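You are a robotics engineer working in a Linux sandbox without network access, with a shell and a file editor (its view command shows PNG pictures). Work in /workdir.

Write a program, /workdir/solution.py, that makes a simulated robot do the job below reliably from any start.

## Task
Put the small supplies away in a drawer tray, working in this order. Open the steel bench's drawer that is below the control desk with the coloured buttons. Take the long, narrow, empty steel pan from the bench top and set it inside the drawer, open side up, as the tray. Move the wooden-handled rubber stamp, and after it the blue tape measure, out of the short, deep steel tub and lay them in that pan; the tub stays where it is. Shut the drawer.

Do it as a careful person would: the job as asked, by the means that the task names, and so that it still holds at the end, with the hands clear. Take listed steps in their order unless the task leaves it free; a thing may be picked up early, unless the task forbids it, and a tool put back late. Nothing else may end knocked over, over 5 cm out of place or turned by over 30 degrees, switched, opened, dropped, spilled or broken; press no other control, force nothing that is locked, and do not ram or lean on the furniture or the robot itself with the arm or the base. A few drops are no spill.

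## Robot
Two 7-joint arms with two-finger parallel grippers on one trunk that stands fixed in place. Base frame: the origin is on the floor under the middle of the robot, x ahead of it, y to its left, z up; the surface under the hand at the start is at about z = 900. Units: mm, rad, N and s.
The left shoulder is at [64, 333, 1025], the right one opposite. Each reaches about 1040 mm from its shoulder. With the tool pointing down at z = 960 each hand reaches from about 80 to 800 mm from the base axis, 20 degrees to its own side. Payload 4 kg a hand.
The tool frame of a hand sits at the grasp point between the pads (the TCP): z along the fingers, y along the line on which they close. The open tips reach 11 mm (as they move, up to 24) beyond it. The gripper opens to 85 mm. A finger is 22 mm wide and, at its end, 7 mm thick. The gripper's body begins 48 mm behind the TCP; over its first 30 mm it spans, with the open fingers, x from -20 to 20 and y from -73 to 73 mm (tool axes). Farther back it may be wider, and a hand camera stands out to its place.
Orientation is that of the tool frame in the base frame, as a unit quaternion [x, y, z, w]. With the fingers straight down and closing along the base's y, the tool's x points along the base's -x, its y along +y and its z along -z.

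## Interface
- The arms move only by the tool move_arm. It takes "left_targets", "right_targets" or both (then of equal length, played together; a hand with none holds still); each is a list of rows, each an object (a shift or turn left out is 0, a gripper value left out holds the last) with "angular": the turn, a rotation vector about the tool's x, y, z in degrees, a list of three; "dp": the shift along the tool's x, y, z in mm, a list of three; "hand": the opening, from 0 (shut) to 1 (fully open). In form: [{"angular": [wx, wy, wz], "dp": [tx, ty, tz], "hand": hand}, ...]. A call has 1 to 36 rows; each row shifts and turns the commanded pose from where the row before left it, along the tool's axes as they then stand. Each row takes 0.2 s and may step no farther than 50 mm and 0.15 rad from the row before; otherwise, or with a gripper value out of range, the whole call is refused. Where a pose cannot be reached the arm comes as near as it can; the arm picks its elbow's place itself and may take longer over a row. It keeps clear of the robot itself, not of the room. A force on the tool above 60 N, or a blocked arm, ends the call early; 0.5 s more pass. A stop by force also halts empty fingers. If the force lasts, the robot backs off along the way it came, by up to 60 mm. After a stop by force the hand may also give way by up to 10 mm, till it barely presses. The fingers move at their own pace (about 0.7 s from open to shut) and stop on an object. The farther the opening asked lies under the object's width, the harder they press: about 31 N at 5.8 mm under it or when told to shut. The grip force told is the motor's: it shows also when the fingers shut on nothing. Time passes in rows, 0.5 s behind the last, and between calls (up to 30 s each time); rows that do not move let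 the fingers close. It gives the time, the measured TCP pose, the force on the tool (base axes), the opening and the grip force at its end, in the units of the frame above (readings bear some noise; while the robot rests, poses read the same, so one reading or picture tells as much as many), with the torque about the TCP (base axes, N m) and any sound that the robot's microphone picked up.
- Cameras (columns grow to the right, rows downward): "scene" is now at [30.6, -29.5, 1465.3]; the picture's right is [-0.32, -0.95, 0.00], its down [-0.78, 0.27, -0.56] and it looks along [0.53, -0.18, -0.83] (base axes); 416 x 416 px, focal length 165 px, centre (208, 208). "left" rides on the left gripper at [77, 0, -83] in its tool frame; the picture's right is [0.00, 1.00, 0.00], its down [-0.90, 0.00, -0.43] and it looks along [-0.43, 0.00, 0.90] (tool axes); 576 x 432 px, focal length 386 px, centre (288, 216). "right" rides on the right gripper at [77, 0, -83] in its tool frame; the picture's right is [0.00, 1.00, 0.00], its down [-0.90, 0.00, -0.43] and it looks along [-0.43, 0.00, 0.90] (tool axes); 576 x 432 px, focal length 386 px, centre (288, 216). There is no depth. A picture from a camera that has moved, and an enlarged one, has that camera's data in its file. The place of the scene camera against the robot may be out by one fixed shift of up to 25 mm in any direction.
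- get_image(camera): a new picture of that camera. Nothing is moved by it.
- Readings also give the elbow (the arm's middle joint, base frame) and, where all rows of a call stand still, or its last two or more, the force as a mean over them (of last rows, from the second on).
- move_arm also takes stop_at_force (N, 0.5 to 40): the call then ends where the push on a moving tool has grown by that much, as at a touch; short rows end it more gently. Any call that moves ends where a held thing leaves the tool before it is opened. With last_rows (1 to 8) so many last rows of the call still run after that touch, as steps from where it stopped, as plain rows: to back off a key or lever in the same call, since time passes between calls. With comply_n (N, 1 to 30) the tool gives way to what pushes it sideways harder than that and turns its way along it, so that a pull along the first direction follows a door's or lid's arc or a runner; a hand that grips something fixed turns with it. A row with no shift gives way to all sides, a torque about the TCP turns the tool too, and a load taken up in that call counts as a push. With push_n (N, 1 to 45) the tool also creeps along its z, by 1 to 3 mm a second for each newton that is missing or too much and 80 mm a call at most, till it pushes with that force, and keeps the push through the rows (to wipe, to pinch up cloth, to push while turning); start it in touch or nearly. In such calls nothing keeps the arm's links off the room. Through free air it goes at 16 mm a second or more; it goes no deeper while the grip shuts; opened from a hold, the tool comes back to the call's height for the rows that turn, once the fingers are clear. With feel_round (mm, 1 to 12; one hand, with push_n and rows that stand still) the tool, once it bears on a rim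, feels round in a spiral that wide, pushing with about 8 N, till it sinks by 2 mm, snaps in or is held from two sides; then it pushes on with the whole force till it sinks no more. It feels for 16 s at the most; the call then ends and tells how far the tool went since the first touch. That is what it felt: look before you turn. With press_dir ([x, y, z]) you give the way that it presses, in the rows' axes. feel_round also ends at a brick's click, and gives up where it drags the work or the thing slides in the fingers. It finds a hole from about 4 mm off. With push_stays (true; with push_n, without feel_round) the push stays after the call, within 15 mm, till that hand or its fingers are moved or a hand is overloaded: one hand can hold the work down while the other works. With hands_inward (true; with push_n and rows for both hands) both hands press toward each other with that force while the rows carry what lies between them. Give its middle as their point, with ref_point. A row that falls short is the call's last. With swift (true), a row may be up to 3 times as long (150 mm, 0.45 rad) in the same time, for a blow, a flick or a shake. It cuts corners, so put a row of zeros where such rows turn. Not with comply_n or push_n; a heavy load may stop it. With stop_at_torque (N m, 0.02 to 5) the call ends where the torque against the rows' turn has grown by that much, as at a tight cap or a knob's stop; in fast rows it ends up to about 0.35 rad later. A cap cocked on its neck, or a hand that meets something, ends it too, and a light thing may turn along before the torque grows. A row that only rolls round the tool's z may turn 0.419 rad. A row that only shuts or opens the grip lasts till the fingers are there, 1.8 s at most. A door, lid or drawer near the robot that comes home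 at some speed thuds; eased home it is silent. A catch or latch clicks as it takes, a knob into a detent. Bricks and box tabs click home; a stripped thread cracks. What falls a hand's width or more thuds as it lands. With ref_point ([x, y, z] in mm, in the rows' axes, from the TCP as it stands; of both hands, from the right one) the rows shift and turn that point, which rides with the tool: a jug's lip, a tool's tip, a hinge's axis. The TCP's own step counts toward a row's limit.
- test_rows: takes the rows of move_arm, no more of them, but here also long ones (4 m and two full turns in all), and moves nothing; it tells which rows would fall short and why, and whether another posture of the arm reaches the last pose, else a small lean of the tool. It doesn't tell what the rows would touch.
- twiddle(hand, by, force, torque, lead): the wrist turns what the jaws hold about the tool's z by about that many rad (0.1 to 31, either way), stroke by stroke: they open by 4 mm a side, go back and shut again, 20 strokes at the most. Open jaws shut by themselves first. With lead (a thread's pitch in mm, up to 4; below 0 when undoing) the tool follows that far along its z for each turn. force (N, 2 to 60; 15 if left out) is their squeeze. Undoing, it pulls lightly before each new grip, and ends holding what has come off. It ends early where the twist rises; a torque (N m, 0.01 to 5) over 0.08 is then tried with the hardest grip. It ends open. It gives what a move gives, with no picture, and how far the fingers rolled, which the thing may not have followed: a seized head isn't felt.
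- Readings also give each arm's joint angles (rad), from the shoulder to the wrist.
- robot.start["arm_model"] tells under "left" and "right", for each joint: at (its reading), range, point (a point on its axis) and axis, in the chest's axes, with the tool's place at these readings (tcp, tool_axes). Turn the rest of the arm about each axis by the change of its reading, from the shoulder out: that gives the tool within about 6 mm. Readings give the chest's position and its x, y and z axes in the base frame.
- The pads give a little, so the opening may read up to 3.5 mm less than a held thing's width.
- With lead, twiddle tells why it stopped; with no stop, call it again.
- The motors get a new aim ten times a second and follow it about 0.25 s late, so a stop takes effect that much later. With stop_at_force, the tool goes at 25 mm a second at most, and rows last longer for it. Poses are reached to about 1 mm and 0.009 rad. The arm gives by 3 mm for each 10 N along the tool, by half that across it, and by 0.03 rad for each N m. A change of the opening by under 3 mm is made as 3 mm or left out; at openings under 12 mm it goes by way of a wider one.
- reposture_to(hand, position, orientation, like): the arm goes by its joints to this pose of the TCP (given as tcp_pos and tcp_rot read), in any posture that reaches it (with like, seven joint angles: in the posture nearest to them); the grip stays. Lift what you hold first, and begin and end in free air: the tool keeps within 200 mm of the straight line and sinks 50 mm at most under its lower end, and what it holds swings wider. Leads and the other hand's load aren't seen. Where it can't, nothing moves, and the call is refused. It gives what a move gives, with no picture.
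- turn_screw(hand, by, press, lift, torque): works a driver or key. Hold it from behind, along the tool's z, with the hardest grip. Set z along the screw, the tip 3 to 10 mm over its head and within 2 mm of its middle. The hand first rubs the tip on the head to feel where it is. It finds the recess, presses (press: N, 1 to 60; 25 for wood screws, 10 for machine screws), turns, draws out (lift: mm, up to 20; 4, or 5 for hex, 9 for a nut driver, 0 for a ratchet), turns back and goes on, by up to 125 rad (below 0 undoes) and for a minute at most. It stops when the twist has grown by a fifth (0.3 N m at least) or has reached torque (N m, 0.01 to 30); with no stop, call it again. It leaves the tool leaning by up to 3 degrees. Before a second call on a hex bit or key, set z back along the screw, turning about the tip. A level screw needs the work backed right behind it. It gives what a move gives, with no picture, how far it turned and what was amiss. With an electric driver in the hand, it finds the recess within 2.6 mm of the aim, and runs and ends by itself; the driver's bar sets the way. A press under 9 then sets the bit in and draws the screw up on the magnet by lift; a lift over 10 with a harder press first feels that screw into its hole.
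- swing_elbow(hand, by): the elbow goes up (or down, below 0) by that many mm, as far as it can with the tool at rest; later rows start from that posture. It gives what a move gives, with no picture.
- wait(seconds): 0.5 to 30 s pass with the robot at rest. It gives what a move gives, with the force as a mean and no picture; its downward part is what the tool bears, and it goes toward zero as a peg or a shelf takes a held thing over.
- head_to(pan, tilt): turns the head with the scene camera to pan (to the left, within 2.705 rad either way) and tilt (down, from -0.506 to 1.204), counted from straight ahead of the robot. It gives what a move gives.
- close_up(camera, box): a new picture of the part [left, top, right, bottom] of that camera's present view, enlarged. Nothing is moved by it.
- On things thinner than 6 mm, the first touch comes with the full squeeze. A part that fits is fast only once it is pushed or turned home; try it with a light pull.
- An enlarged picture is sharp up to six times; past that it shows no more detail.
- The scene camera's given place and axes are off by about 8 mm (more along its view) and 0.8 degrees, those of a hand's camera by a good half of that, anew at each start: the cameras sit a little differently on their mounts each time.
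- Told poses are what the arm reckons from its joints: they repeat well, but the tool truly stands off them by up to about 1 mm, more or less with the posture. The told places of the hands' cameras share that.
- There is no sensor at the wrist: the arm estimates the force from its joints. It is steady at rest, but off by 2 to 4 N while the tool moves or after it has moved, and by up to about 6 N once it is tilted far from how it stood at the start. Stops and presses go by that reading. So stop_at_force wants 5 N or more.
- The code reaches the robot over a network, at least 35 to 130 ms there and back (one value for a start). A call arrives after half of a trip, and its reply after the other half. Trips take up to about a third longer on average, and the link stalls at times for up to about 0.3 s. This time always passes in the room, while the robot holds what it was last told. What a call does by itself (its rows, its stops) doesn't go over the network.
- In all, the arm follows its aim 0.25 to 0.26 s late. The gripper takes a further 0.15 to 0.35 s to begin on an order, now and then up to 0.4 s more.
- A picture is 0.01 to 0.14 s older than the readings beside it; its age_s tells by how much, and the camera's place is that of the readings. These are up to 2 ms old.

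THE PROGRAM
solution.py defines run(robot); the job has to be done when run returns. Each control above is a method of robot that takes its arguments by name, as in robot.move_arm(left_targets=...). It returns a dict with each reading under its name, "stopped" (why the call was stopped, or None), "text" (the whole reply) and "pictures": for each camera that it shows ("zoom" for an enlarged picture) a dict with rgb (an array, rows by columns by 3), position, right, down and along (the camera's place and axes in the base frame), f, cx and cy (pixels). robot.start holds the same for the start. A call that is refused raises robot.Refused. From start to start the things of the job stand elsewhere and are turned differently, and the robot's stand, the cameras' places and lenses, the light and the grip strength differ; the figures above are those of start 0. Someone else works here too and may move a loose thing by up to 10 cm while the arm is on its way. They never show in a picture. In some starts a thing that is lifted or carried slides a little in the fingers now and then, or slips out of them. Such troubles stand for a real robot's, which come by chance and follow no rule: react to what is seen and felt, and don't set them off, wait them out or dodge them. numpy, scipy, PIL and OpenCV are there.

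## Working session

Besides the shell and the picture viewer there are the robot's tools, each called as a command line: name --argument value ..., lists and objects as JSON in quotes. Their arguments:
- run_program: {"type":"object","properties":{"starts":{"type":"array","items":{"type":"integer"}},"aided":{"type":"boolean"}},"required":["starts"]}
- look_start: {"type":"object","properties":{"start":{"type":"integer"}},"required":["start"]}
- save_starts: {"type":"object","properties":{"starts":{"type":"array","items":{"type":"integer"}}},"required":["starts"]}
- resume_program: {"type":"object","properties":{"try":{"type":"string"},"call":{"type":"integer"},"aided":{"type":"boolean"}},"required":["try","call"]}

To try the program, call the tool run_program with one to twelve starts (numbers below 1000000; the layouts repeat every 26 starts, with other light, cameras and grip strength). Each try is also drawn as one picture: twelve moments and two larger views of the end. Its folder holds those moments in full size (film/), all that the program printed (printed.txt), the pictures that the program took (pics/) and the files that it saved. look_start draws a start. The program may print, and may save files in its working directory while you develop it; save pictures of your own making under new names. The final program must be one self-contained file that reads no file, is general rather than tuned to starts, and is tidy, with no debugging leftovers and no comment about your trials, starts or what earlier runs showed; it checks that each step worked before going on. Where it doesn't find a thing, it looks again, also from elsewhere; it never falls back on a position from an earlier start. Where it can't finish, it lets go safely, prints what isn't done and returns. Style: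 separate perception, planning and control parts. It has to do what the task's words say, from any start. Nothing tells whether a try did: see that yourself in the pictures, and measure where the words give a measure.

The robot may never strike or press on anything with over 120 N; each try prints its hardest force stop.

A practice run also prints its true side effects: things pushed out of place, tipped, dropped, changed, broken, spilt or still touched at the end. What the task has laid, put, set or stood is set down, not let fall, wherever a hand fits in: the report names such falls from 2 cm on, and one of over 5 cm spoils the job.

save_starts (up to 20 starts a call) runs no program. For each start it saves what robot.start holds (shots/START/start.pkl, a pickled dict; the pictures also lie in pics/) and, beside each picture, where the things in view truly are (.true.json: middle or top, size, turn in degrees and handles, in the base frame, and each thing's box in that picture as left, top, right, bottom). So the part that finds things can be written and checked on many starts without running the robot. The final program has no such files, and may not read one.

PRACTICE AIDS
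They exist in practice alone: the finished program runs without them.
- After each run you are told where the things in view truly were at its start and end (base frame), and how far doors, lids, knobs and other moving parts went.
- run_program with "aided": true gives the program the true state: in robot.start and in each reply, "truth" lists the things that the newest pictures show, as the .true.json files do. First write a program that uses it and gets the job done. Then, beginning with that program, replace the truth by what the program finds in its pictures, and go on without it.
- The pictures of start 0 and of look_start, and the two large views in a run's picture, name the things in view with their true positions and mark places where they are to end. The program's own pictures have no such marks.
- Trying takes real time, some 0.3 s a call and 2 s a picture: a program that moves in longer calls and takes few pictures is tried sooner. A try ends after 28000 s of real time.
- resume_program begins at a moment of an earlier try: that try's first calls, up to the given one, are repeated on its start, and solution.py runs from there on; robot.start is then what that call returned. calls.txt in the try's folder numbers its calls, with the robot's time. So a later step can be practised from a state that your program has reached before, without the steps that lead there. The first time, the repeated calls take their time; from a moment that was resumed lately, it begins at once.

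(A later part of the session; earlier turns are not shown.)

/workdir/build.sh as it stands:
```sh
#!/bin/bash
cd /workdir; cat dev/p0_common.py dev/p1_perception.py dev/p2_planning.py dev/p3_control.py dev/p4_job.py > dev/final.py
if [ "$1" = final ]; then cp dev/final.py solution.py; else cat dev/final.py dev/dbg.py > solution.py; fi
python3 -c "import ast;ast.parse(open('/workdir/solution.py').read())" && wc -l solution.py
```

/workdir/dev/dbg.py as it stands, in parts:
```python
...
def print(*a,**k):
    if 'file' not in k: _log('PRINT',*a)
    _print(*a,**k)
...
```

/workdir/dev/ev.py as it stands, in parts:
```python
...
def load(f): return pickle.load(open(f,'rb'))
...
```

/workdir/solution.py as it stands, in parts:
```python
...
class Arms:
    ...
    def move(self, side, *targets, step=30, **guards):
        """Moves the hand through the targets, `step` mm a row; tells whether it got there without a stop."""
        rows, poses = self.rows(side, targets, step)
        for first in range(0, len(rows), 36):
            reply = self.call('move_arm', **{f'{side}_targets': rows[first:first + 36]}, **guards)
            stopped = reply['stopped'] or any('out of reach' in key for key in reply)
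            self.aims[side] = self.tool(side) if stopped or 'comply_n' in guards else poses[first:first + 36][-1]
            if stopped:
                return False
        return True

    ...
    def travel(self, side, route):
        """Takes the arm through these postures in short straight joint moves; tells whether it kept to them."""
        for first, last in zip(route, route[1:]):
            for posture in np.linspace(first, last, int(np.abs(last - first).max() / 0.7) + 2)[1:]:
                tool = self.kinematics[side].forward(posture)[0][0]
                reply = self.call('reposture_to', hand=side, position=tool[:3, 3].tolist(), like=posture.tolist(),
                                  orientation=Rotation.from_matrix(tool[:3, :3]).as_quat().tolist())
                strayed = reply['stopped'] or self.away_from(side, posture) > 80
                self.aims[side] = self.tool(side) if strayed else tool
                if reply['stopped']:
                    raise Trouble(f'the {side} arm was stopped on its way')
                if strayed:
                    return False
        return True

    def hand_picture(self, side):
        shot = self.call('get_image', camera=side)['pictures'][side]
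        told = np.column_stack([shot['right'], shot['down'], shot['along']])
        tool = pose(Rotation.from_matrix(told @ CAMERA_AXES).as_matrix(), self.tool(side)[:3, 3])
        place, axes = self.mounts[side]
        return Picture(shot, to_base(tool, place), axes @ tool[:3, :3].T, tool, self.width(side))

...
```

View /workdir/runs/023_start120/film.png

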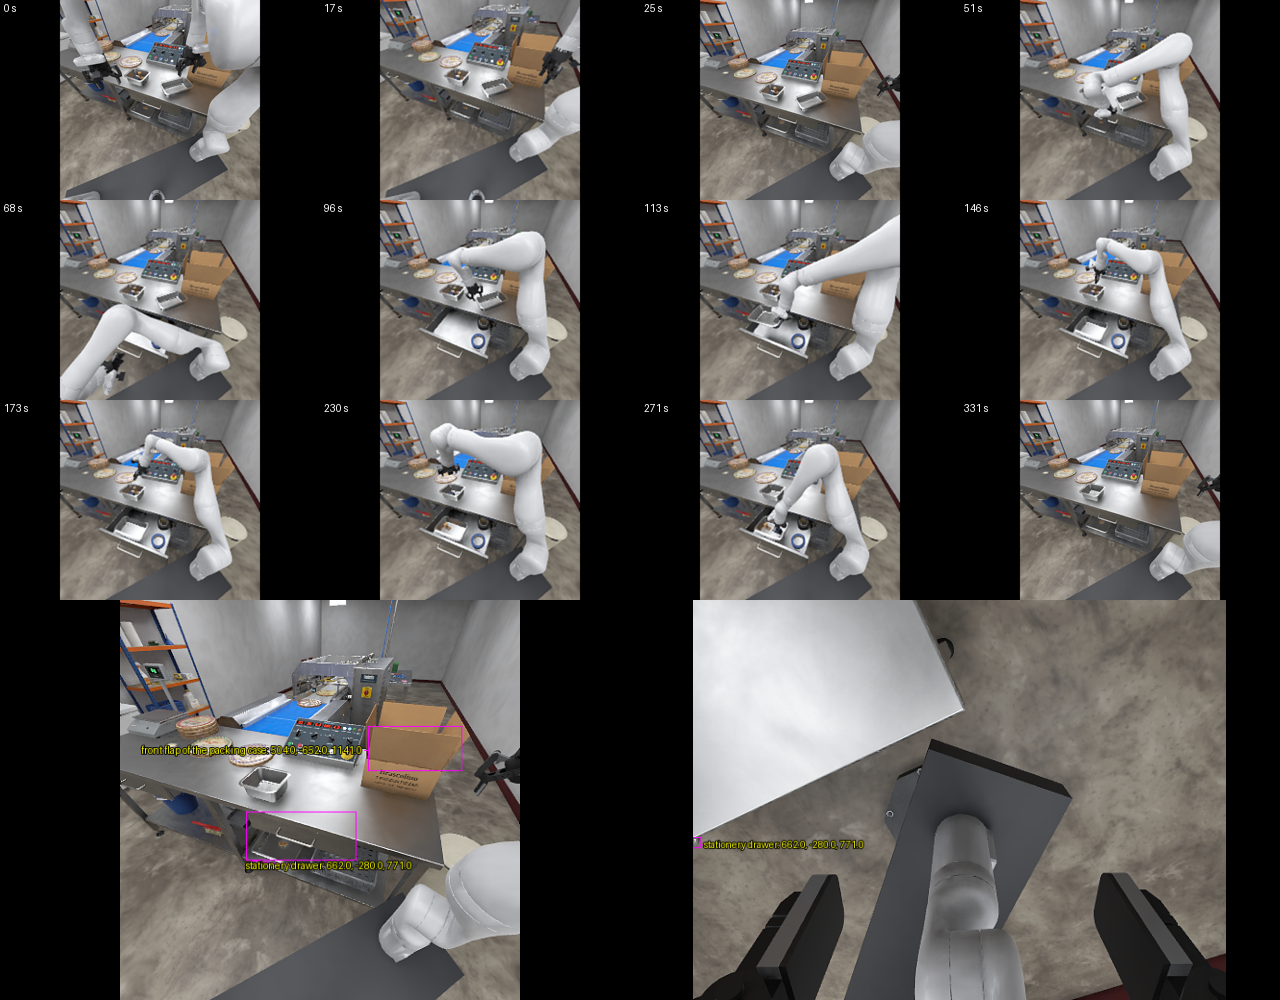

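run_program --starts '[128,129,200,311,422,533,644,755,866,977,1088,1199]'

```text
start 128: the program ran to its end; ended at 300 s after 142 calls; force stops 0; side effects: none; picture: runs/024_start128/film.png
truly, at the start (base frame, mm): stationery drawer middle [697.0, -315.0, 771.0], slid to 0.0 (shut 0.0, open 380.0); small steel pan middle [410.0, -518.0, 932.0], turned -166.0 degrees; rubber stamp middle [838.0, -173.0, 943.0], turned -135.0 degrees; small pan top [410.0, -518.0, 904.0], turned -166.0 degrees; front flap of the packing case middle [540.0, -688.0, 1141.0], turned to 100.0 degrees (shut 0.0, open 125.0); right flap of the packing case middle [540.0, -924.0, 1137.0], turned to 100.0 degrees (shut 0.0, open 125.0); packing case middle [658.0, -806.0, 980.0], turned -135.0 degrees; scrap tub middle [813.0, -148.0, 940.0], turned -135.0 degrees; left flap of the packing case middle [776.0, -688.0, 1137.0], turned to 100.0 degrees (shut 0.0, open 125.0)
truly, at the end (base frame, mm): stationery drawer middle [697.0, -315.0, 771.0], slid to -0.0 (shut 0.0, open 380.0); small steel pan middle [738.0, -253.0, 767.0], turned -134.0 degrees; rubber stamp middle [777.0, -213.0, 778.0], turned -129.0 degrees; tape measure middle [703.0, -289.0, 772.0], turned -134.0 degrees; front flap of the packing case middle [540.0, -688.0, 1141.0], turned to 100.0 degrees (shut 0.0, open 125.0)
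truly, parts that move: stationery drawer slides from 0 (shut) to 380 (open) mm: 0 at the start, 0 to 326.2 on the way, -0 at the end; front flap of the packing case turns from 0 (shut) to 125 (open) degrees: 100 at the start, 100 to 100 on the way, 100 at the end; right flap of the packing case turns from 0 (shut) to 125 (open) degrees: 100 at the start, 100 to 100 on the way, 100 at the end; left flap of the packing case turns from 0 (shut) to 125 (open) degrees: 100 at the start, 100 to 100 on the way, 100 at the end; emergency stop slides from 0 (shut) to 9 (open) mm: 0 at the start, 0 to 0 on the way, 0 at the end; count zero button slides from 0 (shut) to 5 (open) mm: -0 at the start, -0 to -0 on the way, -0 at the end; jog button slides from 0 (shut) to 5 (open) mm: -0 at the start, -0 to -0 on the way, -0 at the end; reset button slides from 0 (shut) to 5 (open) mm: -0 at the start, -0 to -0 on the way, -0 at the end

start 129: the program ran to its end; ended at 299 s after 140 calls; force stops 0; side effects: none; picture: runs/024_start129/film.png
truly, at the start (base frame, mm): stationery drawer middle [697.0, -315.0, 771.0], slid to 0.0 (shut 0.0, open 380.0); small steel pan middle [414.0, -518.0, 932.0], turned 148.0 degrees; rubber stamp middle [838.0, -173.0, 943.0], turned -135.0 degrees; small pan top [414.0, -518.0, 904.0], turned 148.0 degrees; tape measure middle [788.0, -123.0, 937.0], turned -135.0 degrees; front flap of the packing case middle [540.0, -688.0, 1141.0], turned to 100.0 degrees (shut 0.0, open 125.0)
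truly, at the end (base frame, mm): stationery drawer middle [697.0, -315.0, 771.0], slid to 0.0 (shut 0.0, open 380.0); small steel pan middle [741.0, -250.0, 767.0], turned -135.0 degrees; rubber stamp middle [782.0, -207.0, 778.0], turned -137.0 degrees; tape measure middle [705.0, -288.0, 772.0], turned -135.0 degrees; front flap of the packing case middle [540.0, -688.0, 1141.0], turned to 100.0 degrees (shut 0.0, open 125.0)
truly, parts that move: stationery drawer slides from 0 (shut) to 380 (open) mm: 0 at the start, 0 to 330.9 on the way, 0 at the end; front flap of the packing case turns from 0 (shut) to 125 (open) degrees: 100 at the start, 100 to 100 on the way, 100 at the end; left flap of the packing case turns from 0 (shut) to 125 (open) degrees: 100 at the start, 100 to 100 on the way, 100 at the end; emergency stop slides from 0 (shut) to 9 (open) mm: 0 at the start, 0 to 0 on the way, 0 at the end; count zero button slides from 0 (shut) to 5 (open) mm: -0 at the start, -0 to -0 on the way, -0 at the end; right flap of the packing case turns from 0 (shut) to 125 (open) degrees: 100 at the start, 100 to 100 on the way, 100 at the end; reset button slides from 0 (shut) to 5 (open) mm: -0 at the start, -0 to -0 on the way, -0 at the end; stop button slides from 0 (shut) to 5 (open) mm: -0 at the start, -0 to -0 on the way, -0 at the end

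start 200: the program ran to its end; ended at 328 s after 153 calls; force stops 0; side effects: none; picture: runs/024_start200/film.png
truly, at the start (base frame, mm): stationery drawer middle [697.0, -245.0, 771.0], slid to 0.0 (shut 0.0, open 380.0); small steel pan middle [625.0, -287.0, 932.0], turned -52.0 degrees; rubber stamp middle [838.0, -103.0, 943.0], turned -135.0 degrees; small pan top [625.0, -287.0, 904.0], turned -52.0 degrees; tape measure middle [788.0, -53.0, 937.0], turned -135.0 degrees; front flap of the packing case middle [539.0, -617.0, 1141.0], turned to 100.0 degrees (shut 0.0, open 125.0)
truly, at the end (base frame, mm): stationery drawer middle [697.0, -245.0, 771.0], slid to -0.0 (shut 0.0, open 380.0); small steel pan middle [735.0, -184.0, 767.0], turned 45.0 degrees; rubber stamp middle [774.0, -143.0, 778.0], turned -134.0 degrees; tape measure middle [699.0, -221.0, 772.0], turned -135.0 degrees; front flap of the packing case middle [539.0, -617.0, 1141.0], turned to 100.0 degrees (shut 0.0, open 125.0)
truly, parts that move: stationery drawer slides from 0 (shut) to 380 (open) mm: 0 at the start, 0 to 330.3 on the way, -0 at the end; front flap of the packing case turns from 0 (shut) to 125 (open) degrees: 100 at the start, 100 to 100 on the way, 100 at the end; right flap of the packing case turns from 0 (shut) to 125 (open) degrees: 100 at the start, 100 to 100 on the way, 100 at the end; left flap of the packing case turns from 0 (shut) to 125 (open) degrees: 100 at the start, 100 to 100 on the way, 100 at the end; emergency stop slides from 0 (shut) to 9 (open) mm: 0 at the start, 0 to 0 on the way, 0 at the end; reset button slides from 0 (shut) to 5 (open) mm: -0 at the start, -0 to -0 on the way, -0 at the end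; stop button slides from 0 (shut) to 5 (open) mm: -0 at the start, -0 to -0 on the way, -0 at the end; jog button slides from 0 (shut) to 5 (open) mm: -0 at the start, -0 to -0 on the way, -0 at the end

start 311: the program ran to its end; ended at 389 s after 187 calls; force stops 0; side effects: tape measure was dropped, not set down; tape measure was let fall 29 cm into its place; picture: runs/024_start311/film.png
truly, at the start (base frame, mm): stationery drawer middle [697.0, -315.0, 771.0], slid to 0.0 (shut 0.0, open 380.0); small steel pan middle [414.0, -518.0, 932.0], turned 148.0 degrees; rubber stamp middle [838.0, -173.0, 943.0], turned -135.0 degrees; small pan top [414.0, -518.0, 904.0], turned 148.0 degrees; tape measure middle [788.0, -123.0, 937.0], turned -135.0 degrees; front flap of the packing case middle [540.0, -688.0, 1141.0], turned to 100.0 degrees (shut 0.0, open 125.0); left flap of the packing case middle [776.0, -688.0, 1137.0], turned to 100.0 degrees (shut 0.0, open 125.0)
truly, at the end (base frame, mm): stationery drawer middle [463.0, -81.0, 771.0], slid to 331.4 (shut 0.0, open 380.0); small steel pan middle [497.0, -4.0, 768.0], turned -129.0 degrees; inside of the stationery drawer top [505.0, -123.0, 735.0], turned -135.0 degrees; rubber stamp middle [541.0, 32.0, 778.0], turned -144.0 degrees; small pan top [497.0, -4.0, 739.0], turned -129.0 degrees; tape measure middle [659.0, 2.0, 751.0], turned -68.0 degrees; front flap of the packing case middle [540.0, -688.0, 1141.0], turned to 100.0 degrees (shut 0.0, open 125.0)
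truly, parts that move: stationery drawer slides from 0 (shut) to 380 (open) mm: 0 at the start, 0 to 331.5 on the way, 331.4 at the end; front flap of the packing case turns from 0 (shut) to 125 (open) degrees: 100 at the start, 100 to 100 on the way, 100 at the end; left flap of the packing case turns from 0 (shut) to 125 (open) degrees: 100 at the start, 100 to 100 on the way, 100 at the end; right flap of the packing case turns from 0 (shut) to 125 (open) degrees: 100 at the start, 100 to 100 on the way, 100 at the end; reset button slides from 0 (shut) to 5 (open) mm: -0 at the start, -0 to -0 on the way, -0 at the end; stop button slides from 0 (shut) to 5 (open) mm: -0 at the start, -0 to -0 on the way, -0 at the end; jog button slides from 0 (shut) to 5 (open) mm: -0 at the start, -0 to -0 on the way, -0 at the end; emergency stop slides from 0 (shut) to 9 (open) mm: 0 at the start, 0 to 0 on the way, 0 at the end
Trying again, as the tape measure slipped out.
Trying again, as the grip missed the tape measure.
Trying again, as it is out of reach or hemmed in.
Trying again, as it is out of reach or hemmed in.
Trying again, as it is out of reach or hemmed in.
Trying again, as it is out of reach or hemmed in.
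Stopped, as it is out of reach or hemmed in. Not done: lay the tape measure in the pan, shut the drawer.

start 422: the program ran to its end; ended at 316 s after 145 calls; force stops 0; side effects: none; picture: runs/024_start422/film.png
truly, at the start (base frame, mm): stationery drawer middle [740.0, 132.0, 771.0], slid to 0.0 (shut 0.0, open 380.0); small steel pan middle [779.0, 132.0, 932.0], turned -140.0 degrees; rubber stamp middle [598.0, 272.0, 943.0], turned -45.0 degrees; small pan top [779.0, 132.0, 904.0], turned -140.0 degrees; tape measure middle [548.0, 223.0, 937.0], turned -45.0 degrees; scrap tub middle [573.0, 247.0, 940.0], turned -45.0 degrees
truly, at the end (base frame, mm): stationery drawer middle [740.0, 132.0, 771.0], slid to -0.0 (shut 0.0, open 380.0); small steel pan middle [675.0, 176.0, 767.0], turned -44.0 degrees; rubber stamp middle [640.0, 213.0, 778.0], turned -44.0 degrees; tape measure middle [712.0, 140.0, 772.0], turned -45.0 degrees
truly, parts that move: stationery drawer slides from 0 (shut) to 380 (open) mm: 0 at the start, 0 to 335.5 on the way, -0 at the end; reset button slides from 0 (shut) to 5 (open) mm: -0 at the start, -0 to -0 on the way, -0 at the end; jog button slides from 0 (shut) to 5 (open) mm: -0 at the start, -0 to -0 on the way, -0 at the end; left flap of the packing case turns from 0 (shut) to 125 (open) degrees: 100 at the start, 100 to 100 on the way, 100 at the end; count zero button slides from 0 (shut) to 5 (open) mm: -0 at the start, -0 to -0 on the way, -0 at the end; emergency stop slides from 0 (shut) to 9 (open) mm: 0 at the start, 0 to 0 on the way, 0 at the end; front flap of the packing case turns from 0 (shut) to 125 (open) degrees: 100 at the start, 100 to 100 on the way,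 100 at the end; speed dial turns from 0 (shut) to 100 (open) degrees: 50 at the start, 50 to 50 on the way, 50 at the end

start 533: the program ran to its end; ended at 296 s after 145 calls; force stops 0; side effects: none; picture: runs/024_start533/film.png
truly, at the start (base frame, mm): stationery drawer middle [733.0, -280.0, 771.0], slid to 0.0 (shut 0.0, open 380.0); small steel pan middle [600.0, -404.0, 932.0], turned -112.0 degrees; rubber stamp middle [873.0, -138.0, 943.0], turned -135.0 degrees; small pan top [600.0, -404.0, 904.0], turned -112.0 degrees; tape measure middle [824.0, -88.0, 937.0], turned -135.0 degrees; front flap of the packing case middle [575.0, -652.0, 1141.0], turned to 100.0 degrees (shut 0.0, open 125.0)
truly, at the end (base frame, mm): stationery drawer middle [733.0, -280.0, 771.0], slid to -0.0 (shut 0.0, open 380.0); small steel pan middle [839.0, -276.0, 767.0], turned -135.0 degrees; rubber stamp middle [882.0, -234.0, 778.0], turned -128.0 degrees; tape measure middle [803.0, -314.0, 772.0], turned -135.0 degrees; front flap of the packing case middle [575.0, -652.0, 1141.0], turned to 100.0 degrees (shut 0.0, open 125.0)
truly, parts that move: stationery drawer slides from 0 (shut) to 380 (open) mm: 0 at the start, 0 to 335.8 on the way, -0 at the end; front flap of the packing case turns from 0 (shut) to 125 (open) degrees: 100 at the start, 100 to 100 on the way, 100 at the end; left flap of the packing case turns from 0 (shut) to 125 (open) degrees: 100 at the start, 100 to 100 on the way, 100 at the end; reset button slides from 0 (shut) to 5 (open) mm: -0 at the start, -0 to -0 on the way, -0 at the end; jog button slides from 0 (shut) to 5 (open) mm: -0 at the start, -0 to -0 on the way, -0 at the end; stop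 button slides from 0 (shut) to 5 (open) mm: -0 at the start, -0 to -0 on the way, -0 at the end; emergency stop slides from 0 (shut) to 9 (open) mm: 0 at the start, 0 to 0 on the way, 0 at the end; count zero button slides from 0 (shut) to 5 (open) mm: -0 at the start, -0 to -0 on the way, -0 at the end

start 644: the program ran to its end; ended at 278 s after 134 calls; force stops 0; side effects: none; picture: runs/024_start644/film.png
truly, at the start (base frame, mm): stationery drawer middle [810.0, 132.0, 771.0], slid to 0.0 (shut 0.0, open 380.0); small steel pan middle [834.0, 64.0, 932.0], turned -28.0 degrees; rubber stamp middle [668.0, 273.0, 943.0], turned -45.0 degrees; small pan top [834.0, 64.0, 904.0], turned -28.0 degrees; tape measure middle [619.0, 223.0, 937.0], turned -45.0 degrees; scrap tub middle [643.0, 248.0, 940.0], turned -45.0 degrees
truly, at the end (base frame, mm): stationery drawer middle [810.0, 132.0, 771.0], slid to -0.0 (shut 0.0, open 380.0); small steel pan middle [816.0, 231.0, 767.0], turned -45.0 degrees; rubber stamp middle [779.0, 270.0, 778.0], turned -46.0 degrees; tape measure middle [851.0, 194.0, 772.0], turned -135.0 degrees
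truly, parts that move: stationery drawer slides from 0 (shut) to 380 (open) mm: 0 at the start, 0 to 336.4 on the way, -0 at the end; start button slides from 0 (shut) to 5 (open) mm: -0 at the start, -0 to -0 on the way, -0 at the end; stop button slides from 0 (shut) to 5 (open) mm: -0 at the start, -0 to -0 on the way, -0 at the end; reset button slides from 0 (shut) to 5 (open) mm: -0 at the start, -0 to -0 on the way, -0 at the end; front flap of the packing case turns from 0 (shut) to 125 (open) degrees: 100 at the start, 100 to 100 on the way, 100 at the end; emergency stop slides from 0 (shut) to 9 (open) mm: 0 at the start, 0 to 0 on the way, 0 at the end; count zero button slides from 0 (shut) to 5 (open) mm: -0 at the start, -0 to -0 on the way, -0 at the end; jog button slides from 0 (shut) to 5 (open) mm: -0 at the start, -0 to -0 on the way, -0 at the end

start 755: the program ran to its end; ended at 306 s after 146 calls; force stops 0; side effects: none; picture: runs/024_start755/film.png
truly, at the start (base frame, mm): stationery drawer middle [662.0, -280.0, 771.0], slid to 0.0 (shut 0.0, open 380.0); small steel pan middle [500.0, -340.0, 932.0], turned -122.0 degrees; rubber stamp middle [803.0, -138.0, 943.0], turned -135.0 degrees; small pan top [500.0, -340.0, 904.0], turned -122.0 degrees; tape measure middle [753.0, -88.0, 937.0], turned -135.0 degrees; front flap of the packing case middle [504.0, -653.0, 1141.0], turned to 100.0 degrees (shut 0.0, open 125.0); scrap tub middle [778.0, -113.0, 940.0], turned -135.0 degrees
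truly, at the end (base frame, mm): stationery drawer middle [662.0, -280.0, 771.0], slid to -0.0 (shut 0.0, open 380.0); small steel pan middle [710.0, -212.0, 767.0], turned -135.0 degrees; rubber stamp middle [748.0, -172.0, 778.0], turned -127.0 degrees; tape measure middle [673.0, -250.0, 772.0], turned -135.0 degrees; front flap of the packing case middle [504.0, -653.0, 1141.0], turned to 100.0 degrees (shut 0.0, open 125.0)
truly, parts that move: stationery drawer slides from 0 (shut) to 380 (open) mm: 0 at the start, 0 to 278.8 on the way, -0 at the end; front flap of the packing case turns from 0 (shut) to 125 (open) degrees: 100 at the start, 100 to 100 on the way, 100 at the end; left flap of the packing case turns from 0 (shut) to 125 (open) degrees: 100 at the start, 100 to 100 on the way, 100 at the end; reset button slides from 0 (shut) to 5 (open) mm: -0 at the start, -0 to -0 on the way, -0 at the end; emergency stop slides from 0 (shut) to 9 (open) mm: 0 at the start, 0 to 0 on the way, 0 at the end; stop button slides from 0 (shut) to 5 (open) mm: -0 at the start, -0 to -0 on the way, -0 at the end; start button slides from 0 (shut) to 5 (open) mm: -0 at the start, -0 to -0 on the way, -0 at the end; jog button slides from 0 (shut) to 5 (open) mm: -0 at the start, -0 to -0 on the way, -0 at the end

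start 866: the program ran to its end; ended at 308 s after 143 calls; force stops 0; side effects: none; picture: runs/024_start866/film.png
truly, at the start (base frame, mm): stationery drawer middle [697.0, -245.0, 771.0], slid to 0.0 (shut 0.0, open 380.0); small steel pan middle [715.0, -327.0, 932.0], turned 155.0 degrees; rubber stamp middle [838.0, -102.0, 943.0], turned -135.0 degrees; small pan top [715.0, -327.0, 904.0], turned 155.0 degrees; tape measure middle [788.0, -53.0, 937.0], turned -135.0 degrees
truly, at the end (base frame, mm): stationery drawer middle [697.0, -245.0, 771.0], slid to -0.0 (shut 0.0, open 380.0); small steel pan middle [742.0, -179.0, 767.0], turned -135.0 degrees; rubber stamp middle [784.0, -137.0, 778.0], turned -135.0 degrees; tape measure middle [705.0, -217.0, 772.0], turned -135.0 degrees; front flap of the packing case middle [540.0, -617.0, 1141.0], turned to 100.0 degrees (shut 0.0, open 125.0)
truly, parts that move: stationery drawer slides from 0 (shut) to 380 (open) mm: 0 at the start, 0 to 331.7 on the way, -0 at the end; front flap of the packing case turns from 0 (shut) to 125 (open) degrees: 100 at the start, 100 to 100 on the way, 100 at the end; right flap of the packing case turns from 0 (shut) to 125 (open) degrees: 100 at the start, 100 to 100 on the way, 100 at the end; left flap of the packing case turns from 0 (shut) to 125 (open) degrees: 100 at the start, 100 to 100 on the way, 100 at the end; emergency stop slides from 0 (shut) to 9 (open) mm: 0 at the start, 0 to 0 on the way, 0 at the end; reset button slides from 0 (shut) to 5 (open) mm: -0 at the start, -0 to -0 on the way, -0 at the end; stop button slides from 0 (shut) to 5 (open) mm: -0 at the start, -0 to -0 on the way, -0 at the end; jog button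 slides from 0 (shut) to 5 (open) mm: -0 at the start, -0 to -0 on the way, -0 at the end

start 977: the program ran to its end; ended at 292 s after 137 calls; force stops 0; side effects: none; picture: runs/024_start977/film.png
truly, at the start (base frame, mm): stationery drawer middle [697.0, -315.0, 771.0], slid to 0.0 (shut 0.0, open 380.0); small steel pan middle [641.0, -418.0, 932.0], turned -125.0 degrees; rubber stamp middle [838.0, -173.0, 943.0], turned -135.0 degrees; small pan top [641.0, -418.0, 904.0], turned -125.0 degrees; tape measure middle [788.0, -123.0, 937.0], turned -135.0 degrees; front flap of the packing case middle [540.0, -688.0, 1141.0], turned to 100.0 degrees (shut 0.0, open 125.0); left flap of the packing case middle [776.0, -688.0, 1137.0], turned to 100.0 degrees (shut 0.0, open 125.0)
truly, at the end (base frame, mm): stationery drawer middle [697.0, -315.0, 771.0], slid to -0.0 (shut 0.0, open 380.0); small steel pan middle [798.0, -307.0, 767.0], turned -135.0 degrees; rubber stamp middle [838.0, -269.0, 778.0], turned -139.0 degrees; tape measure middle [762.0, -344.0, 772.0], turned -135.0 degrees; front flap of the packing case middle [540.0, -688.0, 1141.0], turned to 100.0 degrees (shut 0.0, open 125.0)
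truly, parts that move: stationery drawer slides from 0 (shut) to 380 (open) mm: 0 at the start, 0 to 328.9 on the way, -0 at the end; front flap of the packing case turns from 0 (shut) to 125 (open) degrees: 100 at the start, 100 to 100 on the way, 100 at the end; left flap of the packing case turns from 0 (shut) to 125 (open) degrees: 100 at the start, 100 to 100 on the way, 100 at the end; right flap of the packing case turns from 0 (shut) to 125 (open) degrees: 100 at the start, 100 to 100 on the way, 100 at the end; emergency stop slides from 0 (shut) to 9 (open) mm: 0 at the start, 0 to 0 on the way, 0 at the end; count zero button slides from 0 (shut) to 5 (open) mm: -0 at the start, -0 to -0 on the way, -0 at the end; mode switch turns from 0 (shut) to 100 (open) degrees: -0 at the start, -0 to -0 on the way, -0 at the end; jog button slides from 0 (shut) to 5 (open) mm: -0 at the start, -0 to -0 on the way, -0 at the end

start 1088: the program ran to its end; ended at 326 s after 151 calls; force stops 0; side effects: none; picture: runs/024_start1088/film.png
truly, at the start (base frame, mm): stationery drawer middle [662.0, -209.0, 771.0], slid to 0.0 (shut 0.0, open 380.0); small steel pan middle [567.0, -225.0, 932.0], turned -48.0 degrees; rubber stamp middle [803.0, -67.0, 943.0], turned -135.0 degrees; small pan top [567.0, -225.0, 904.0], turned -48.0 degrees; tape measure middle [753.0, -18.0, 937.0], turned -135.0 degrees; front flap of the packing case middle [504.0, -582.0, 1141.0], turned to 100.0 degrees (shut 0.0, open 125.0); scrap tub middle [778.0, -42.0, 940.0], turned -135.0 degrees
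truly, at the end (base frame, mm): stationery drawer middle [662.0, -209.0, 771.0], slid to -0.0 (shut 0.0, open 380.0); small steel pan middle [700.0, -149.0, 767.0], turned 45.0 degrees; rubber stamp middle [742.0, -108.0, 778.0], turned -145.0 degrees; tape measure middle [664.0, -188.0, 772.0], turned -135.0 degrees; front flap of the packing case middle [504.0, -582.0, 1141.0], turned to 100.0 degrees (shut 0.0, open 125.0); right flap of the packing case middle [504.0, -818.0, 1137.0], turned to 100.0 degrees (shut 0.0, open 125.0)
truly, parts that move: stationery drawer slides from 0 (shut) to 380 (open) mm: 0 at the start, 0 to 280.9 on the way, -0 at the end; front flap of the packing case turns from 0 (shut) to 125 (open) degrees: 100 at the start, 100 to 100 on the way, 100 at the end; left flap of the packing case turns from 0 (shut) to 125 (open) degrees: 100 at the start, 100 to 100 on the way, 100 at the end; right flap of the packing case turns from 0 (shut) to 125 (open) degrees: 100 at the start, 100 to 100 on the way, 100 at the end; reset button slides from 0 (shut) to 5 (open) mm: -0 at the start, -0 to -0 on the way, -0 at the end; stop button slides from 0 (shut) to 5 (open) mm: -0 at the start, -0 to -0 on the way, -0 at the end; jog button slides from 0 (shut) to 5 (open) mm: -0 at the start, -0 to -0 on the way, -0 at the end; start button slides from 0 (shut) to 5 (open) mm: -0 at the start, -0 to -0 on the way, -0 at the end

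start 1199: the program ran to its end; ended at 325 s after 146 calls; force stops 0; side effects: none; picture: runs/024_start1199/film.png
truly, at the start (base frame, mm): stationery drawer middle [662.0, -280.0, 771.0], slid to 0.0 (shut 0.0, open 380.0); small steel pan middle [458.0, -386.0, 932.0], turned -139.0 degrees; rubber stamp middle [803.0, -138.0, 943.0], turned -135.0 degrees; small pan top [458.0, -386.0, 904.0], turned -139.0 degrees; tape measure middle [753.0, -88.0, 937.0], turned -135.0 degrees; front flap of the packing case middle [504.0, -652.0, 1141.0], turned to 100.0 degrees (shut 0.0, open 125.0); scrap tub middle [778.0, -113.0, 940.0], turned -135.0 degrees
truly, at the end (base frame, mm): stationery drawer middle [662.0, -280.0, 771.0], slid to -0.0 (shut 0.0, open 380.0); small steel pan middle [713.0, -210.0, 767.0], turned -135.0 degrees; rubber stamp middle [754.0, -168.0, 778.0], turned -133.0 degrees; tape measure middle [674.0, -249.0, 772.0], turned -135.0 degrees; front flap of the packing case middle [504.0, -652.0, 1141.0], turned to 100.0 degrees (shut 0.0, open 125.0)
truly, parts that move: stationery drawer slides from 0 (shut) to 380 (open) mm: 0 at the start, 0 to 277.6 on the way, -0 at the end; front flap of the packing case turns from 0 (shut) to 125 (open) degrees: 100 at the start, 100 to 100 on the way, 100 at the end; left flap of the packing case turns from 0 (shut) to 125 (open) degrees: 100 at the start, 100 to 100 on the way, 100 at the end; right flap of the packing case turns from 0 (shut) to 125 (open) degrees: 100 at the start, 100 to 100 on the way, 100 at the end; reset button slides from 0 (shut) to 5 (open) mm: -0 at the start, -0 to -0 on the way, -0 at the end; jog button slides from 0 (shut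) to 5 (open) mm: -0 at the start, -0 to -0 on the way, -0 at the end; emergency stop slides from 0 (shut) to 9 (open) mm: 0 at the start, 0 to 0 on the way, 0 at the end; count zero button slides from 0 (shut) to 5 (open) mm: -0 at the start, -0 to -0 on the way, -0 at the end
```

View /workdir/runs/024_start311/film.png

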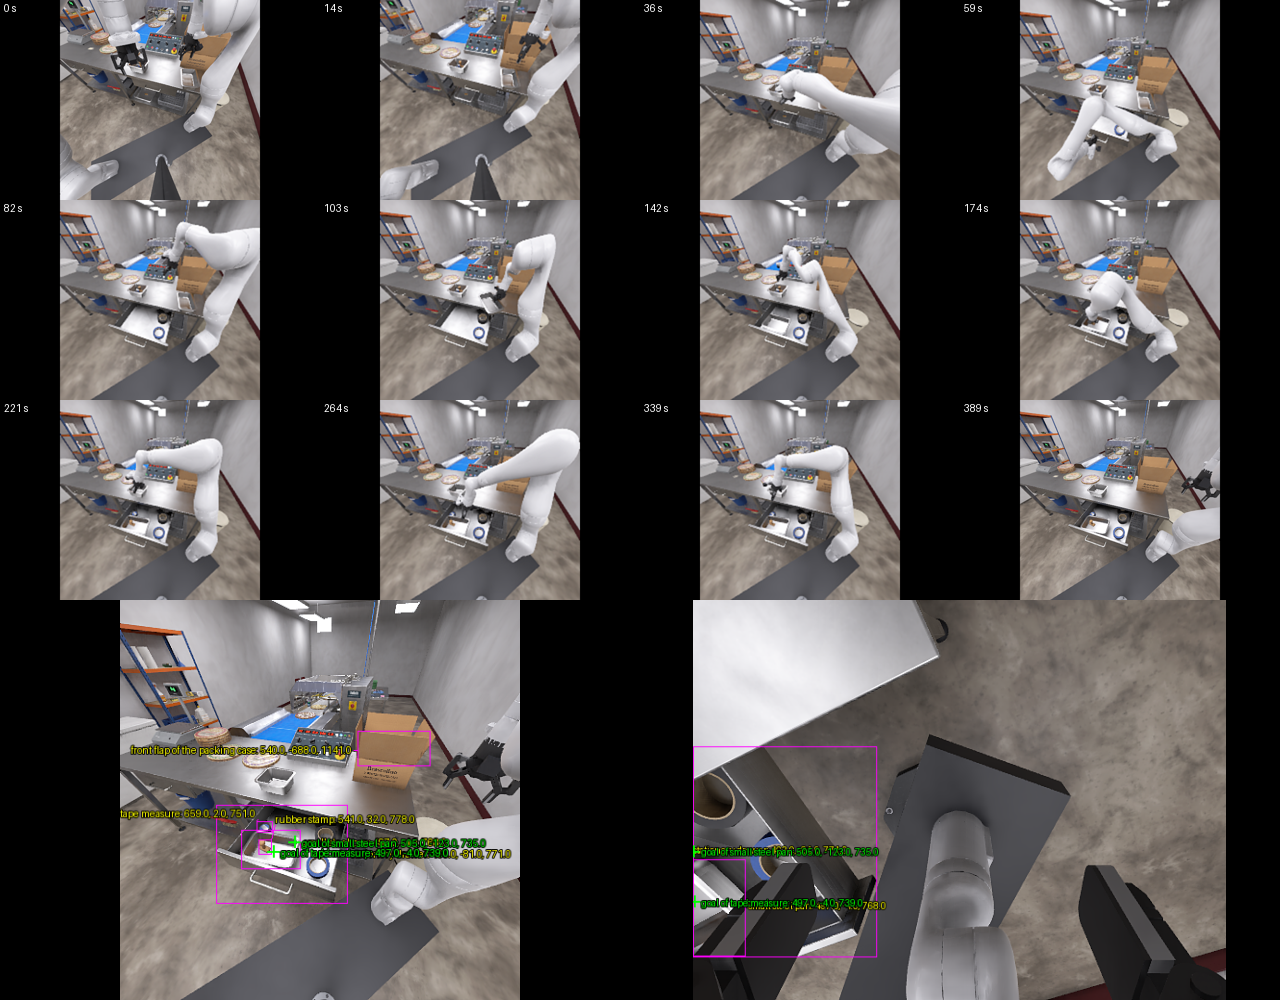

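```bash
cd /workdir && cp solution.py dev/good_024.py; sed -n 98,187p runs/024_start311/calls.txt | paste -sd' ' | sed 's/reposture_to/rp/g; s/move_arm/mv/g; s/get_image/img/g' | cut -c1-2000; ls runs/024_start311/pics/*.png | xargs -n1 basename | paste -sd' '; cat slides.py; ./build.sh
```

```text
98 209.0 s test_rows 99 209.1 s img 100 211.3 s mv 101 211.4 s img 102 214.2 s mv 103 215.4 s mv 104 218.0 s mv 105 219.8 s mv 106 220.9 s mv 107 221.7 s mv 108 222.6 s mv 109 224.4 s rp 110 225.8 s rp 111 227.4 s mv 112 227.5 s img 113 230.8 s rp 114 232.7 s rp 115 232.8 s img 116 236.5 s rp 117 236.5 s img 118 244.2 s rp 119 244.3 s test_rows 120 244.3 s img 121 246.6 s mv 122 246.7 s img 123 249.5 s mv 124 251.8 s mv 125 253.6 s mv 126 255.4 s mv 127 257.4 s rp 128 259.3 s rp 129 259.4 s img 130 264.1 s rp 131 266.3 s rp 132 268.6 s rp 133 268.7 s img 134 274.3 s rp 135 276.0 s rp 136 277.9 s rp 137 278.0 s img 138 281.8 s rp 139 281.8 s img 140 286.7 s rp 141 288.6 s rp 142 288.6 s img 143 292.9 s rp 144 295.1 s rp 145 295.1 s img 146 300.6 s rp 147 302.6 s rp 148 304.6 s rp 149 304.7 s img 150 308.2 s rp 151 308.2 s img 152 312.6 s rp 153 314.6 s rp 154 314.6 s img 155 319.1 s rp 156 321.1 s rp 157 321.2 s img 158 326.9 s rp 159 329.4 s rp 160 331.0 s rp 161 331.1 s img 162 334.4 s rp 163 334.5 s img 164 339.2 s rp 165 341.1 s rp 166 341.1 s img 167 345.3 s rp 168 347.4 s rp 169 347.5 s img 170 352.4 s rp 171 354.6 s rp 172 356.8 s rp 173 356.9 s img 174 360.3 s rp 175 360.4 s img 176 365.1 s rp 177 365.1 s img 178 369.3 s rp 179 371.3 s rp 180 371.4 s img 181 376.7 s rp 182 379.4 s rp 183 379.4 s img 184 382.9 s rp 185 382.9 s img 186 386.9 s rp 187 389.2 s rp
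000_left.png 000_right.png 000_scene.png 001_scene.png 002_zoom.png 015_scene.png 016_zoom.png 021_right.png 025_right.png 048_right.png 052_right.png 056_right.png 061_right.png 063_right.png 080_right.png 082_right.png 085_right.png 092_right.png 094_right.png 103_right.png 110_right.png 113_right.png 115_right.png 118_right.png 124_right.png 126_right.png 138_right.png 142_right.png 144_right.png 147_right.png 150_right.png 157_right.png 162_right.png 166_right.png 169_right.png 172_right.png 175_right.png 180_right.png 182_right.png 185_right.png 189_right.png 193_right.png 195_right.png 199_right.png 202_right.png 206_right.png 209_right.png 211_right.png 214_right.png 218_right.png 220_right.png
import re,glob,sys
out={}
for run in sorted(sum((glob.glob(f'runs/{p}_*') for p in sys.argv[1:]),[])):
    try: L=open(run+'/log.txt').read().split('\n')
    except Exception: continue
    cur=None; z=None
    for l in L:
        m=re.search(r'plans (pan|stamp|tape).* end \[[^,]*, [^,]*, ([0-9.]*)\]',l)
        if m: cur=(m[1],float(m[2])); z=None
        m=re.search(r"'stop_at_force': (7|12)\} tcp \[[^,]*, [^,]*, ([0-9.]*)\] F \[[^]]*\] w (\S+)",l)
        if m and cur: z=float(m[2])
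        elif z is not None and cur and ' move ' in l: out.setdefault(cur[0],[]).append((round(z-cur[1],1),run[5:])); cur=z=None
for k,v in out.items(): v.sort(); print(k,len(v),'low',v[:2],'median',v[len(v)//2][0],'high',v[-7:])
1915 solution.py
```

run_program --starts '[311]' --aided true

```text
start 311: the program ran to its end; ended at 298 s after 141 calls; force stops 0; side effects: none; picture: runs/025_start311/film.png
truly, at the start (base frame, mm): stationery drawer middle [697.0, -315.0, 771.0], slid to 0.0 (shut 0.0, open 380.0); small steel pan middle [414.0, -518.0, 932.0], turned 148.0 degrees; rubber stamp middle [838.0, -173.0, 943.0], turned -135.0 degrees; small pan top [414.0, -518.0, 904.0], turned 148.0 degrees; tape measure middle [788.0, -123.0, 937.0], turned -135.0 degrees; front flap of the packing case middle [540.0, -688.0, 1141.0], turned to 100.0 degrees (shut 0.0, open 125.0); left flap of the packing case middle [776.0, -688.0, 1137.0], turned to 100.0 degrees (shut 0.0, open 125.0)
truly, at the end (base frame, mm): stationery drawer middle [697.0, -315.0, 771.0], slid to -0.0 (shut 0.0, open 380.0); small steel pan middle [742.0, -248.0, 767.0], turned -135.0 degrees; rubber stamp middle [782.0, -208.0, 778.0], turned -128.0 degrees; tape measure middle [704.0, -285.0, 772.0], turned -135.0 degrees; front flap of the packing case middle [540.0, -688.0, 1141.0], turned to 100.0 degrees (shut 0.0, open 125.0)
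truly, parts that move: stationery drawer slides from 0 (shut) to 380 (open) mm: 0 at the start, 0 to 331.1 on the way, -0 at the end; front flap of the packing case turns from 0 (shut) to 125 (open) degrees: 100 at the start, 100 to 100 on the way, 100 at the end; left flap of the packing case turns from 0 (shut) to 125 (open) degrees: 100 at the start, 100 to 100 on the way, 100 at the end; right flap of the packing case turns from 0 (shut) to 125 (open) degrees: 100 at the start, 100 to 100 on the way, 100 at the end; reset button slides from 0 (shut) to 5 (open) mm: -0 at the start, -0 to -0 on the way, -0 at the end; stop button slides from 0 (shut) to 5 (open) mm: -0 at the start, -0 to -0 on the way, -0 at the end; jog button slides from 0 (shut) to 5 (open) mm: -0 at the start, -0 to -0 on the way, -0 at the end; emergency stop slides from 0 (shut) to 9 (open) mm: 0 at the start, 0 to 0 on the way, 0 at the end
wall 662s cpu 42s pics 27
```

```bash
cd /workdir && grep -n -A14 'plans tape' runs/025_start311/log.txt | cut -c1-230; python3 - <<'E'
import cv2,numpy as np,json
d='runs/024_start311/pics/'
ims=[cv2.imread(d+f'{n}_right.png') for n in (118,124,126,138)]
cv2.imwrite('view_a.png',np.vstack([np.hstack(ims[:2]),np.hstack(ims[2:])]))
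for n in (124,126): print(json.load(open(d+f'{n}_right.json')))
E
```

```text
78:[ 196.6 #94] plans tape measure 2880 40 right cost 5.72 (3.54) [0.15, 0.81, 0.02, 0.66, -0.29, 1.32, 0.68] grip [783.0, -128.0, 978.0] tilt 26 w 32.5 end [466.0, -55.0, 813.0] gap 3.1 2.7s
79-[ 202.7 #95]   move right 1 0.4764705882352941 {} tcp [754.8, -122.8, 1099.1] F [-0.2, -0.4, -0.5] w 40.7  
80-[ 207.1 #99] follow tape measure [21] score 0.64 [0.0, -2.5, 0.0] err [0.5, -2.1, 0.0] yaw 0.4 tilt 0/1
81-[ 209.5 #100]   move right 2  {'stop_at_force': 9} tcp [766.9, -144.5, 1027.6] F [-0.3, 0.3, 1.9] w 40.7  
82-[ 209.5 #101] follow tape measure [22] score 0.62 [0.0, -2.0, 0.0] err [0.5, -1.6, 0.0] yaw 1.9 tilt 0/1
83-[ 212.4 #102]   move right 2  {'stop_at_force': 9} tcp [783.9, -127.9, 978.1] F [0.1, -1.3, -0.1] w 40.7  
84-[ 213.5 #103]   move right 1 0.0 {} tcp [782.8, -127.1, 978.3] F [-1.1, -0.2, -0.1] w 31.9 g 31.9  
85-[ 216.1 #104]   move right 10  {} tcp [770.0, -125.5, 1084.9] F [-0.6, -1.5, -2.3] w 31.9  
86-[ 217.9 #105]   move right 6  {} tcp [671.8, -102.8, 1084.4] F [0.4, 0.4, -2.4] w 31.9  
87-[ 219.7 #106]   move right 6  {} tcp [571.2, -78.7, 1082.2] F [0.8, 0.1, -2.3] w 31.9  
88-[ 221.5 #107]   move right 6  {} tcp [465.7, -55.6, 1082.3] F [0.4, -1.0, -1.9] w 31.9  
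89-[ 221.5 #108] outline pan [23] score 0.73 [508.0, -14.4, 735.0] err [-0.0, -0.4, -0.5] yaw 0.1 tilt 0/0 0.4s
90-[ 233.8 #109]   move right 10  {'stop_at_force': 7} tcp [466.2, -54.8, 813.0] F [-0.4, -1.2, -1.2] w 31.9 stopped in row 10 (right hand): the force on the tool changed by as much as was asked; the 
91-[ 235.3 #110]   move right 1 0.4764705882352941 {} tcp [466.2, -54.8, 813.0] F [-0.3, -0.4, 0.6] w 40.5  
92-[ 237.4 #111]   move right 8  {} tcp [451.0, -68.9, 904.1] F [-0.3, -0.4, 0.1] w 40.5  
{'position': [789.5, -123.2, 1175.1], 'right': [0.7164, -0.6977, 0.0014], 'down': [-0.6976, -0.7164, -0.0056], 'along': [0.0049, 0.003, -1.0], 'f': 386.1, 'cx': 288.0, 'cy': 216.0, 'age_s': 0.024}
{'position': [788.9, -123.3, 1135.4], 'right': [0.7162, -0.6979, 0.0016], 'down': [-0.6979, -0.7162, -0.0055], 'along': [0.0049, 0.0028, -1.0], 'f': 386.1, 'cx': 288.0, 'cy': 216.0, 'age_s': 0.03}
```

View /workdir/view_a.png

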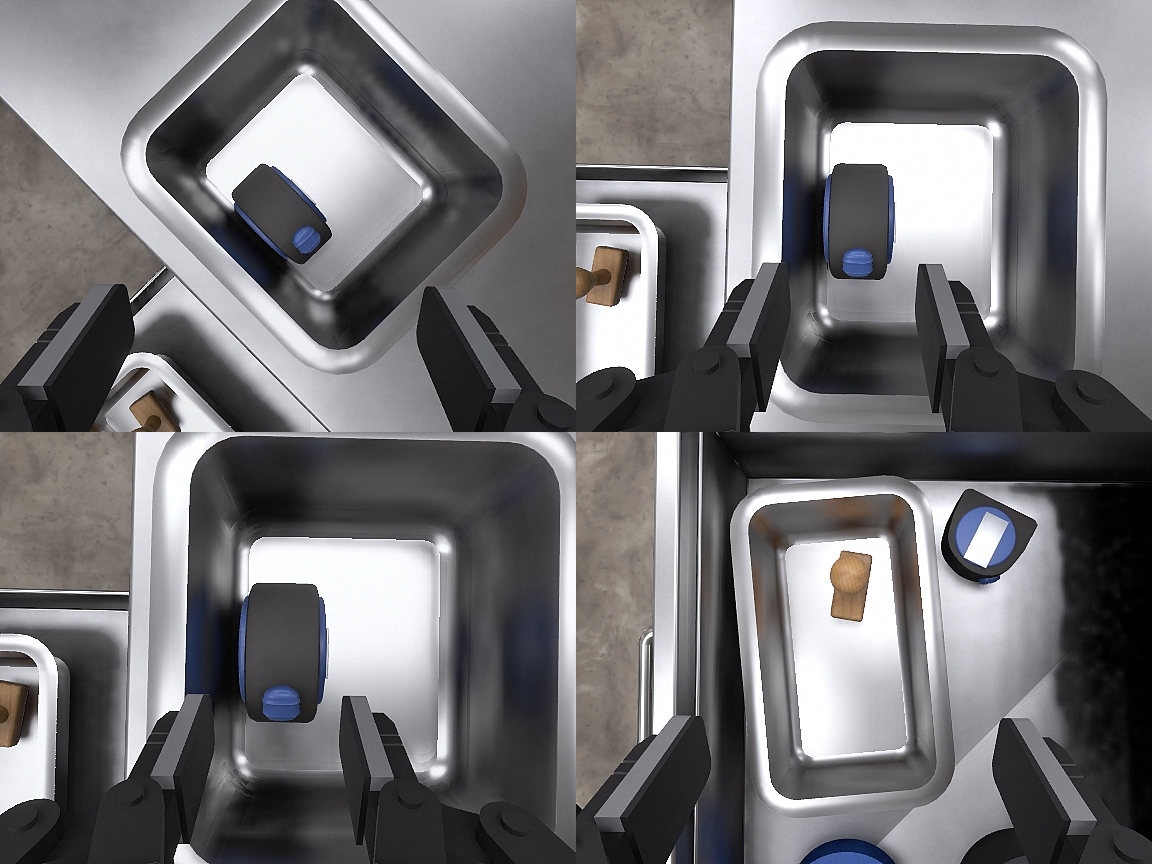

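```bash
cd /workdir && python3 slides.py 013 014 015 016 017 018 019 021; python3 - <<'E'
import re,glob
for run in sorted(glob.glob('runs/01[78]_*')):
    L=open(run+'/log.txt').read()
    print(run[5:],[(m[1][:2],m[2],m[3],m[4]) for m in re.finditer(r'plans (stamp|tape).* grip \[[^,]*, [^,]*, ([0-9]*)\.0\] tilt (\d+) w (\d+)',L)],end=' | ')
E
```

```text
pan 43 low [(-1.1, '019_start40'), (-0.9, '019_start48')] median -0.3 high [(0.4, '018_start31'), (12.2, '013_start5'), (13.9, '017_start4'), (14.0, '013_start5'), (14.7, '017_start16'), (16.4, '013_start4'), (46.1, '021_start48')]
stamp 39 low [(-2.1, '018_start19'), (-0.2, '013_start6')] median 2.6 high [(3.8, '017_start17'), (3.9, '018_start24'), (3.9, '018_start26'), (3.9, '019_start56'), (4.0, '018_start31'), (4.1, '018_start22'), (4.5, '018_start25')]
tape 37 low [(-0.7, '019_start40'), (-0.6, '017_start16')] median 0.5 high [(3.8, '018_start27'), (4.9, '017_start17'), (6.6, '018_start24'), (7.7, '017_start4'), (9.5, '013_start5'), (12.1, '019_start56'), (15.7, '017_start13')]
017_start11 [('st', '974', '36', '31'), ('ta', '977', '30', '32')] | 017_start12 [('st', '968', '32', '31'), ('ta', '977', '30', '32')] | 017_start13 [('st', '968', '36', '31'), ('ta', '977', '34', '32')] | 017_start14 [('st', '968', '26', '31'), ('ta', '971', '19', '32')] | 017_start15 [('st', '968', '32', '31'), ('ta', '978', '26', '32')] | 017_start16 [('st', '968', '26', '31'), ('ta', '971', '19', '32')] | 017_start17 [('st', '968', '28', '31'), ('ta', '954', '26', '70')] | 017_start18 [('st', '968', '32', '31'), ('ta', '977', '30', '32')] | 017_start2 [('st', '968', '28', '31'), ('ta', '954', '26', '70')] | 017_start4 [('st', '968', '32', '31'), ('ta', '977', '30', '32')] | 017_start6 [('st', '968', '0', '31'), ('ta', '946', '0', '70'),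 ('ta', '954', '0', '70')] | 017_start7 [('st', '974', '36', '31'), ('ta', '977', '30', '32')] | 018_start19 [('st', '968', '28', '31'), ('ta', '954', '26', '70'), ('ta', '950', '26', '70')] | 018_start21 [('st', '968', '32', '31'), ('ta', '977', '30', '32')] | 018_start22 [('st', '968', '28', '31'), ('ta', '954', '26', '70')] | 018_start23 [('st', '968', '26', '31'), ('ta', '978', '26', '32')] | 018_start24 [('st', '968', '28', '31'), ('ta', '978', '26', '32')] | 018_start25 [('st', '968', '28', '31'), ('ta', '978', '26', '32')] | 018_start26 [('st', '968', '36', '31'), ('ta', '977', '30', '32')] | 018_start27 [('st', '968', '28', '31'), ('ta', '954', '26', '70')] | 018_start29 [('st', '968', '28', '31'), ('ta', '971', '19', '32')] | 018_start30 [('st', '968', '32', '31'), ('ta', '977', '30', '32')] | 018_start31 [('st', '968', '26', '31'), ('ta', '954', '19', '70')] | 018_start34 [('st', '968', '32', '31'), ('ta', '977', '30', '32')] | 
```

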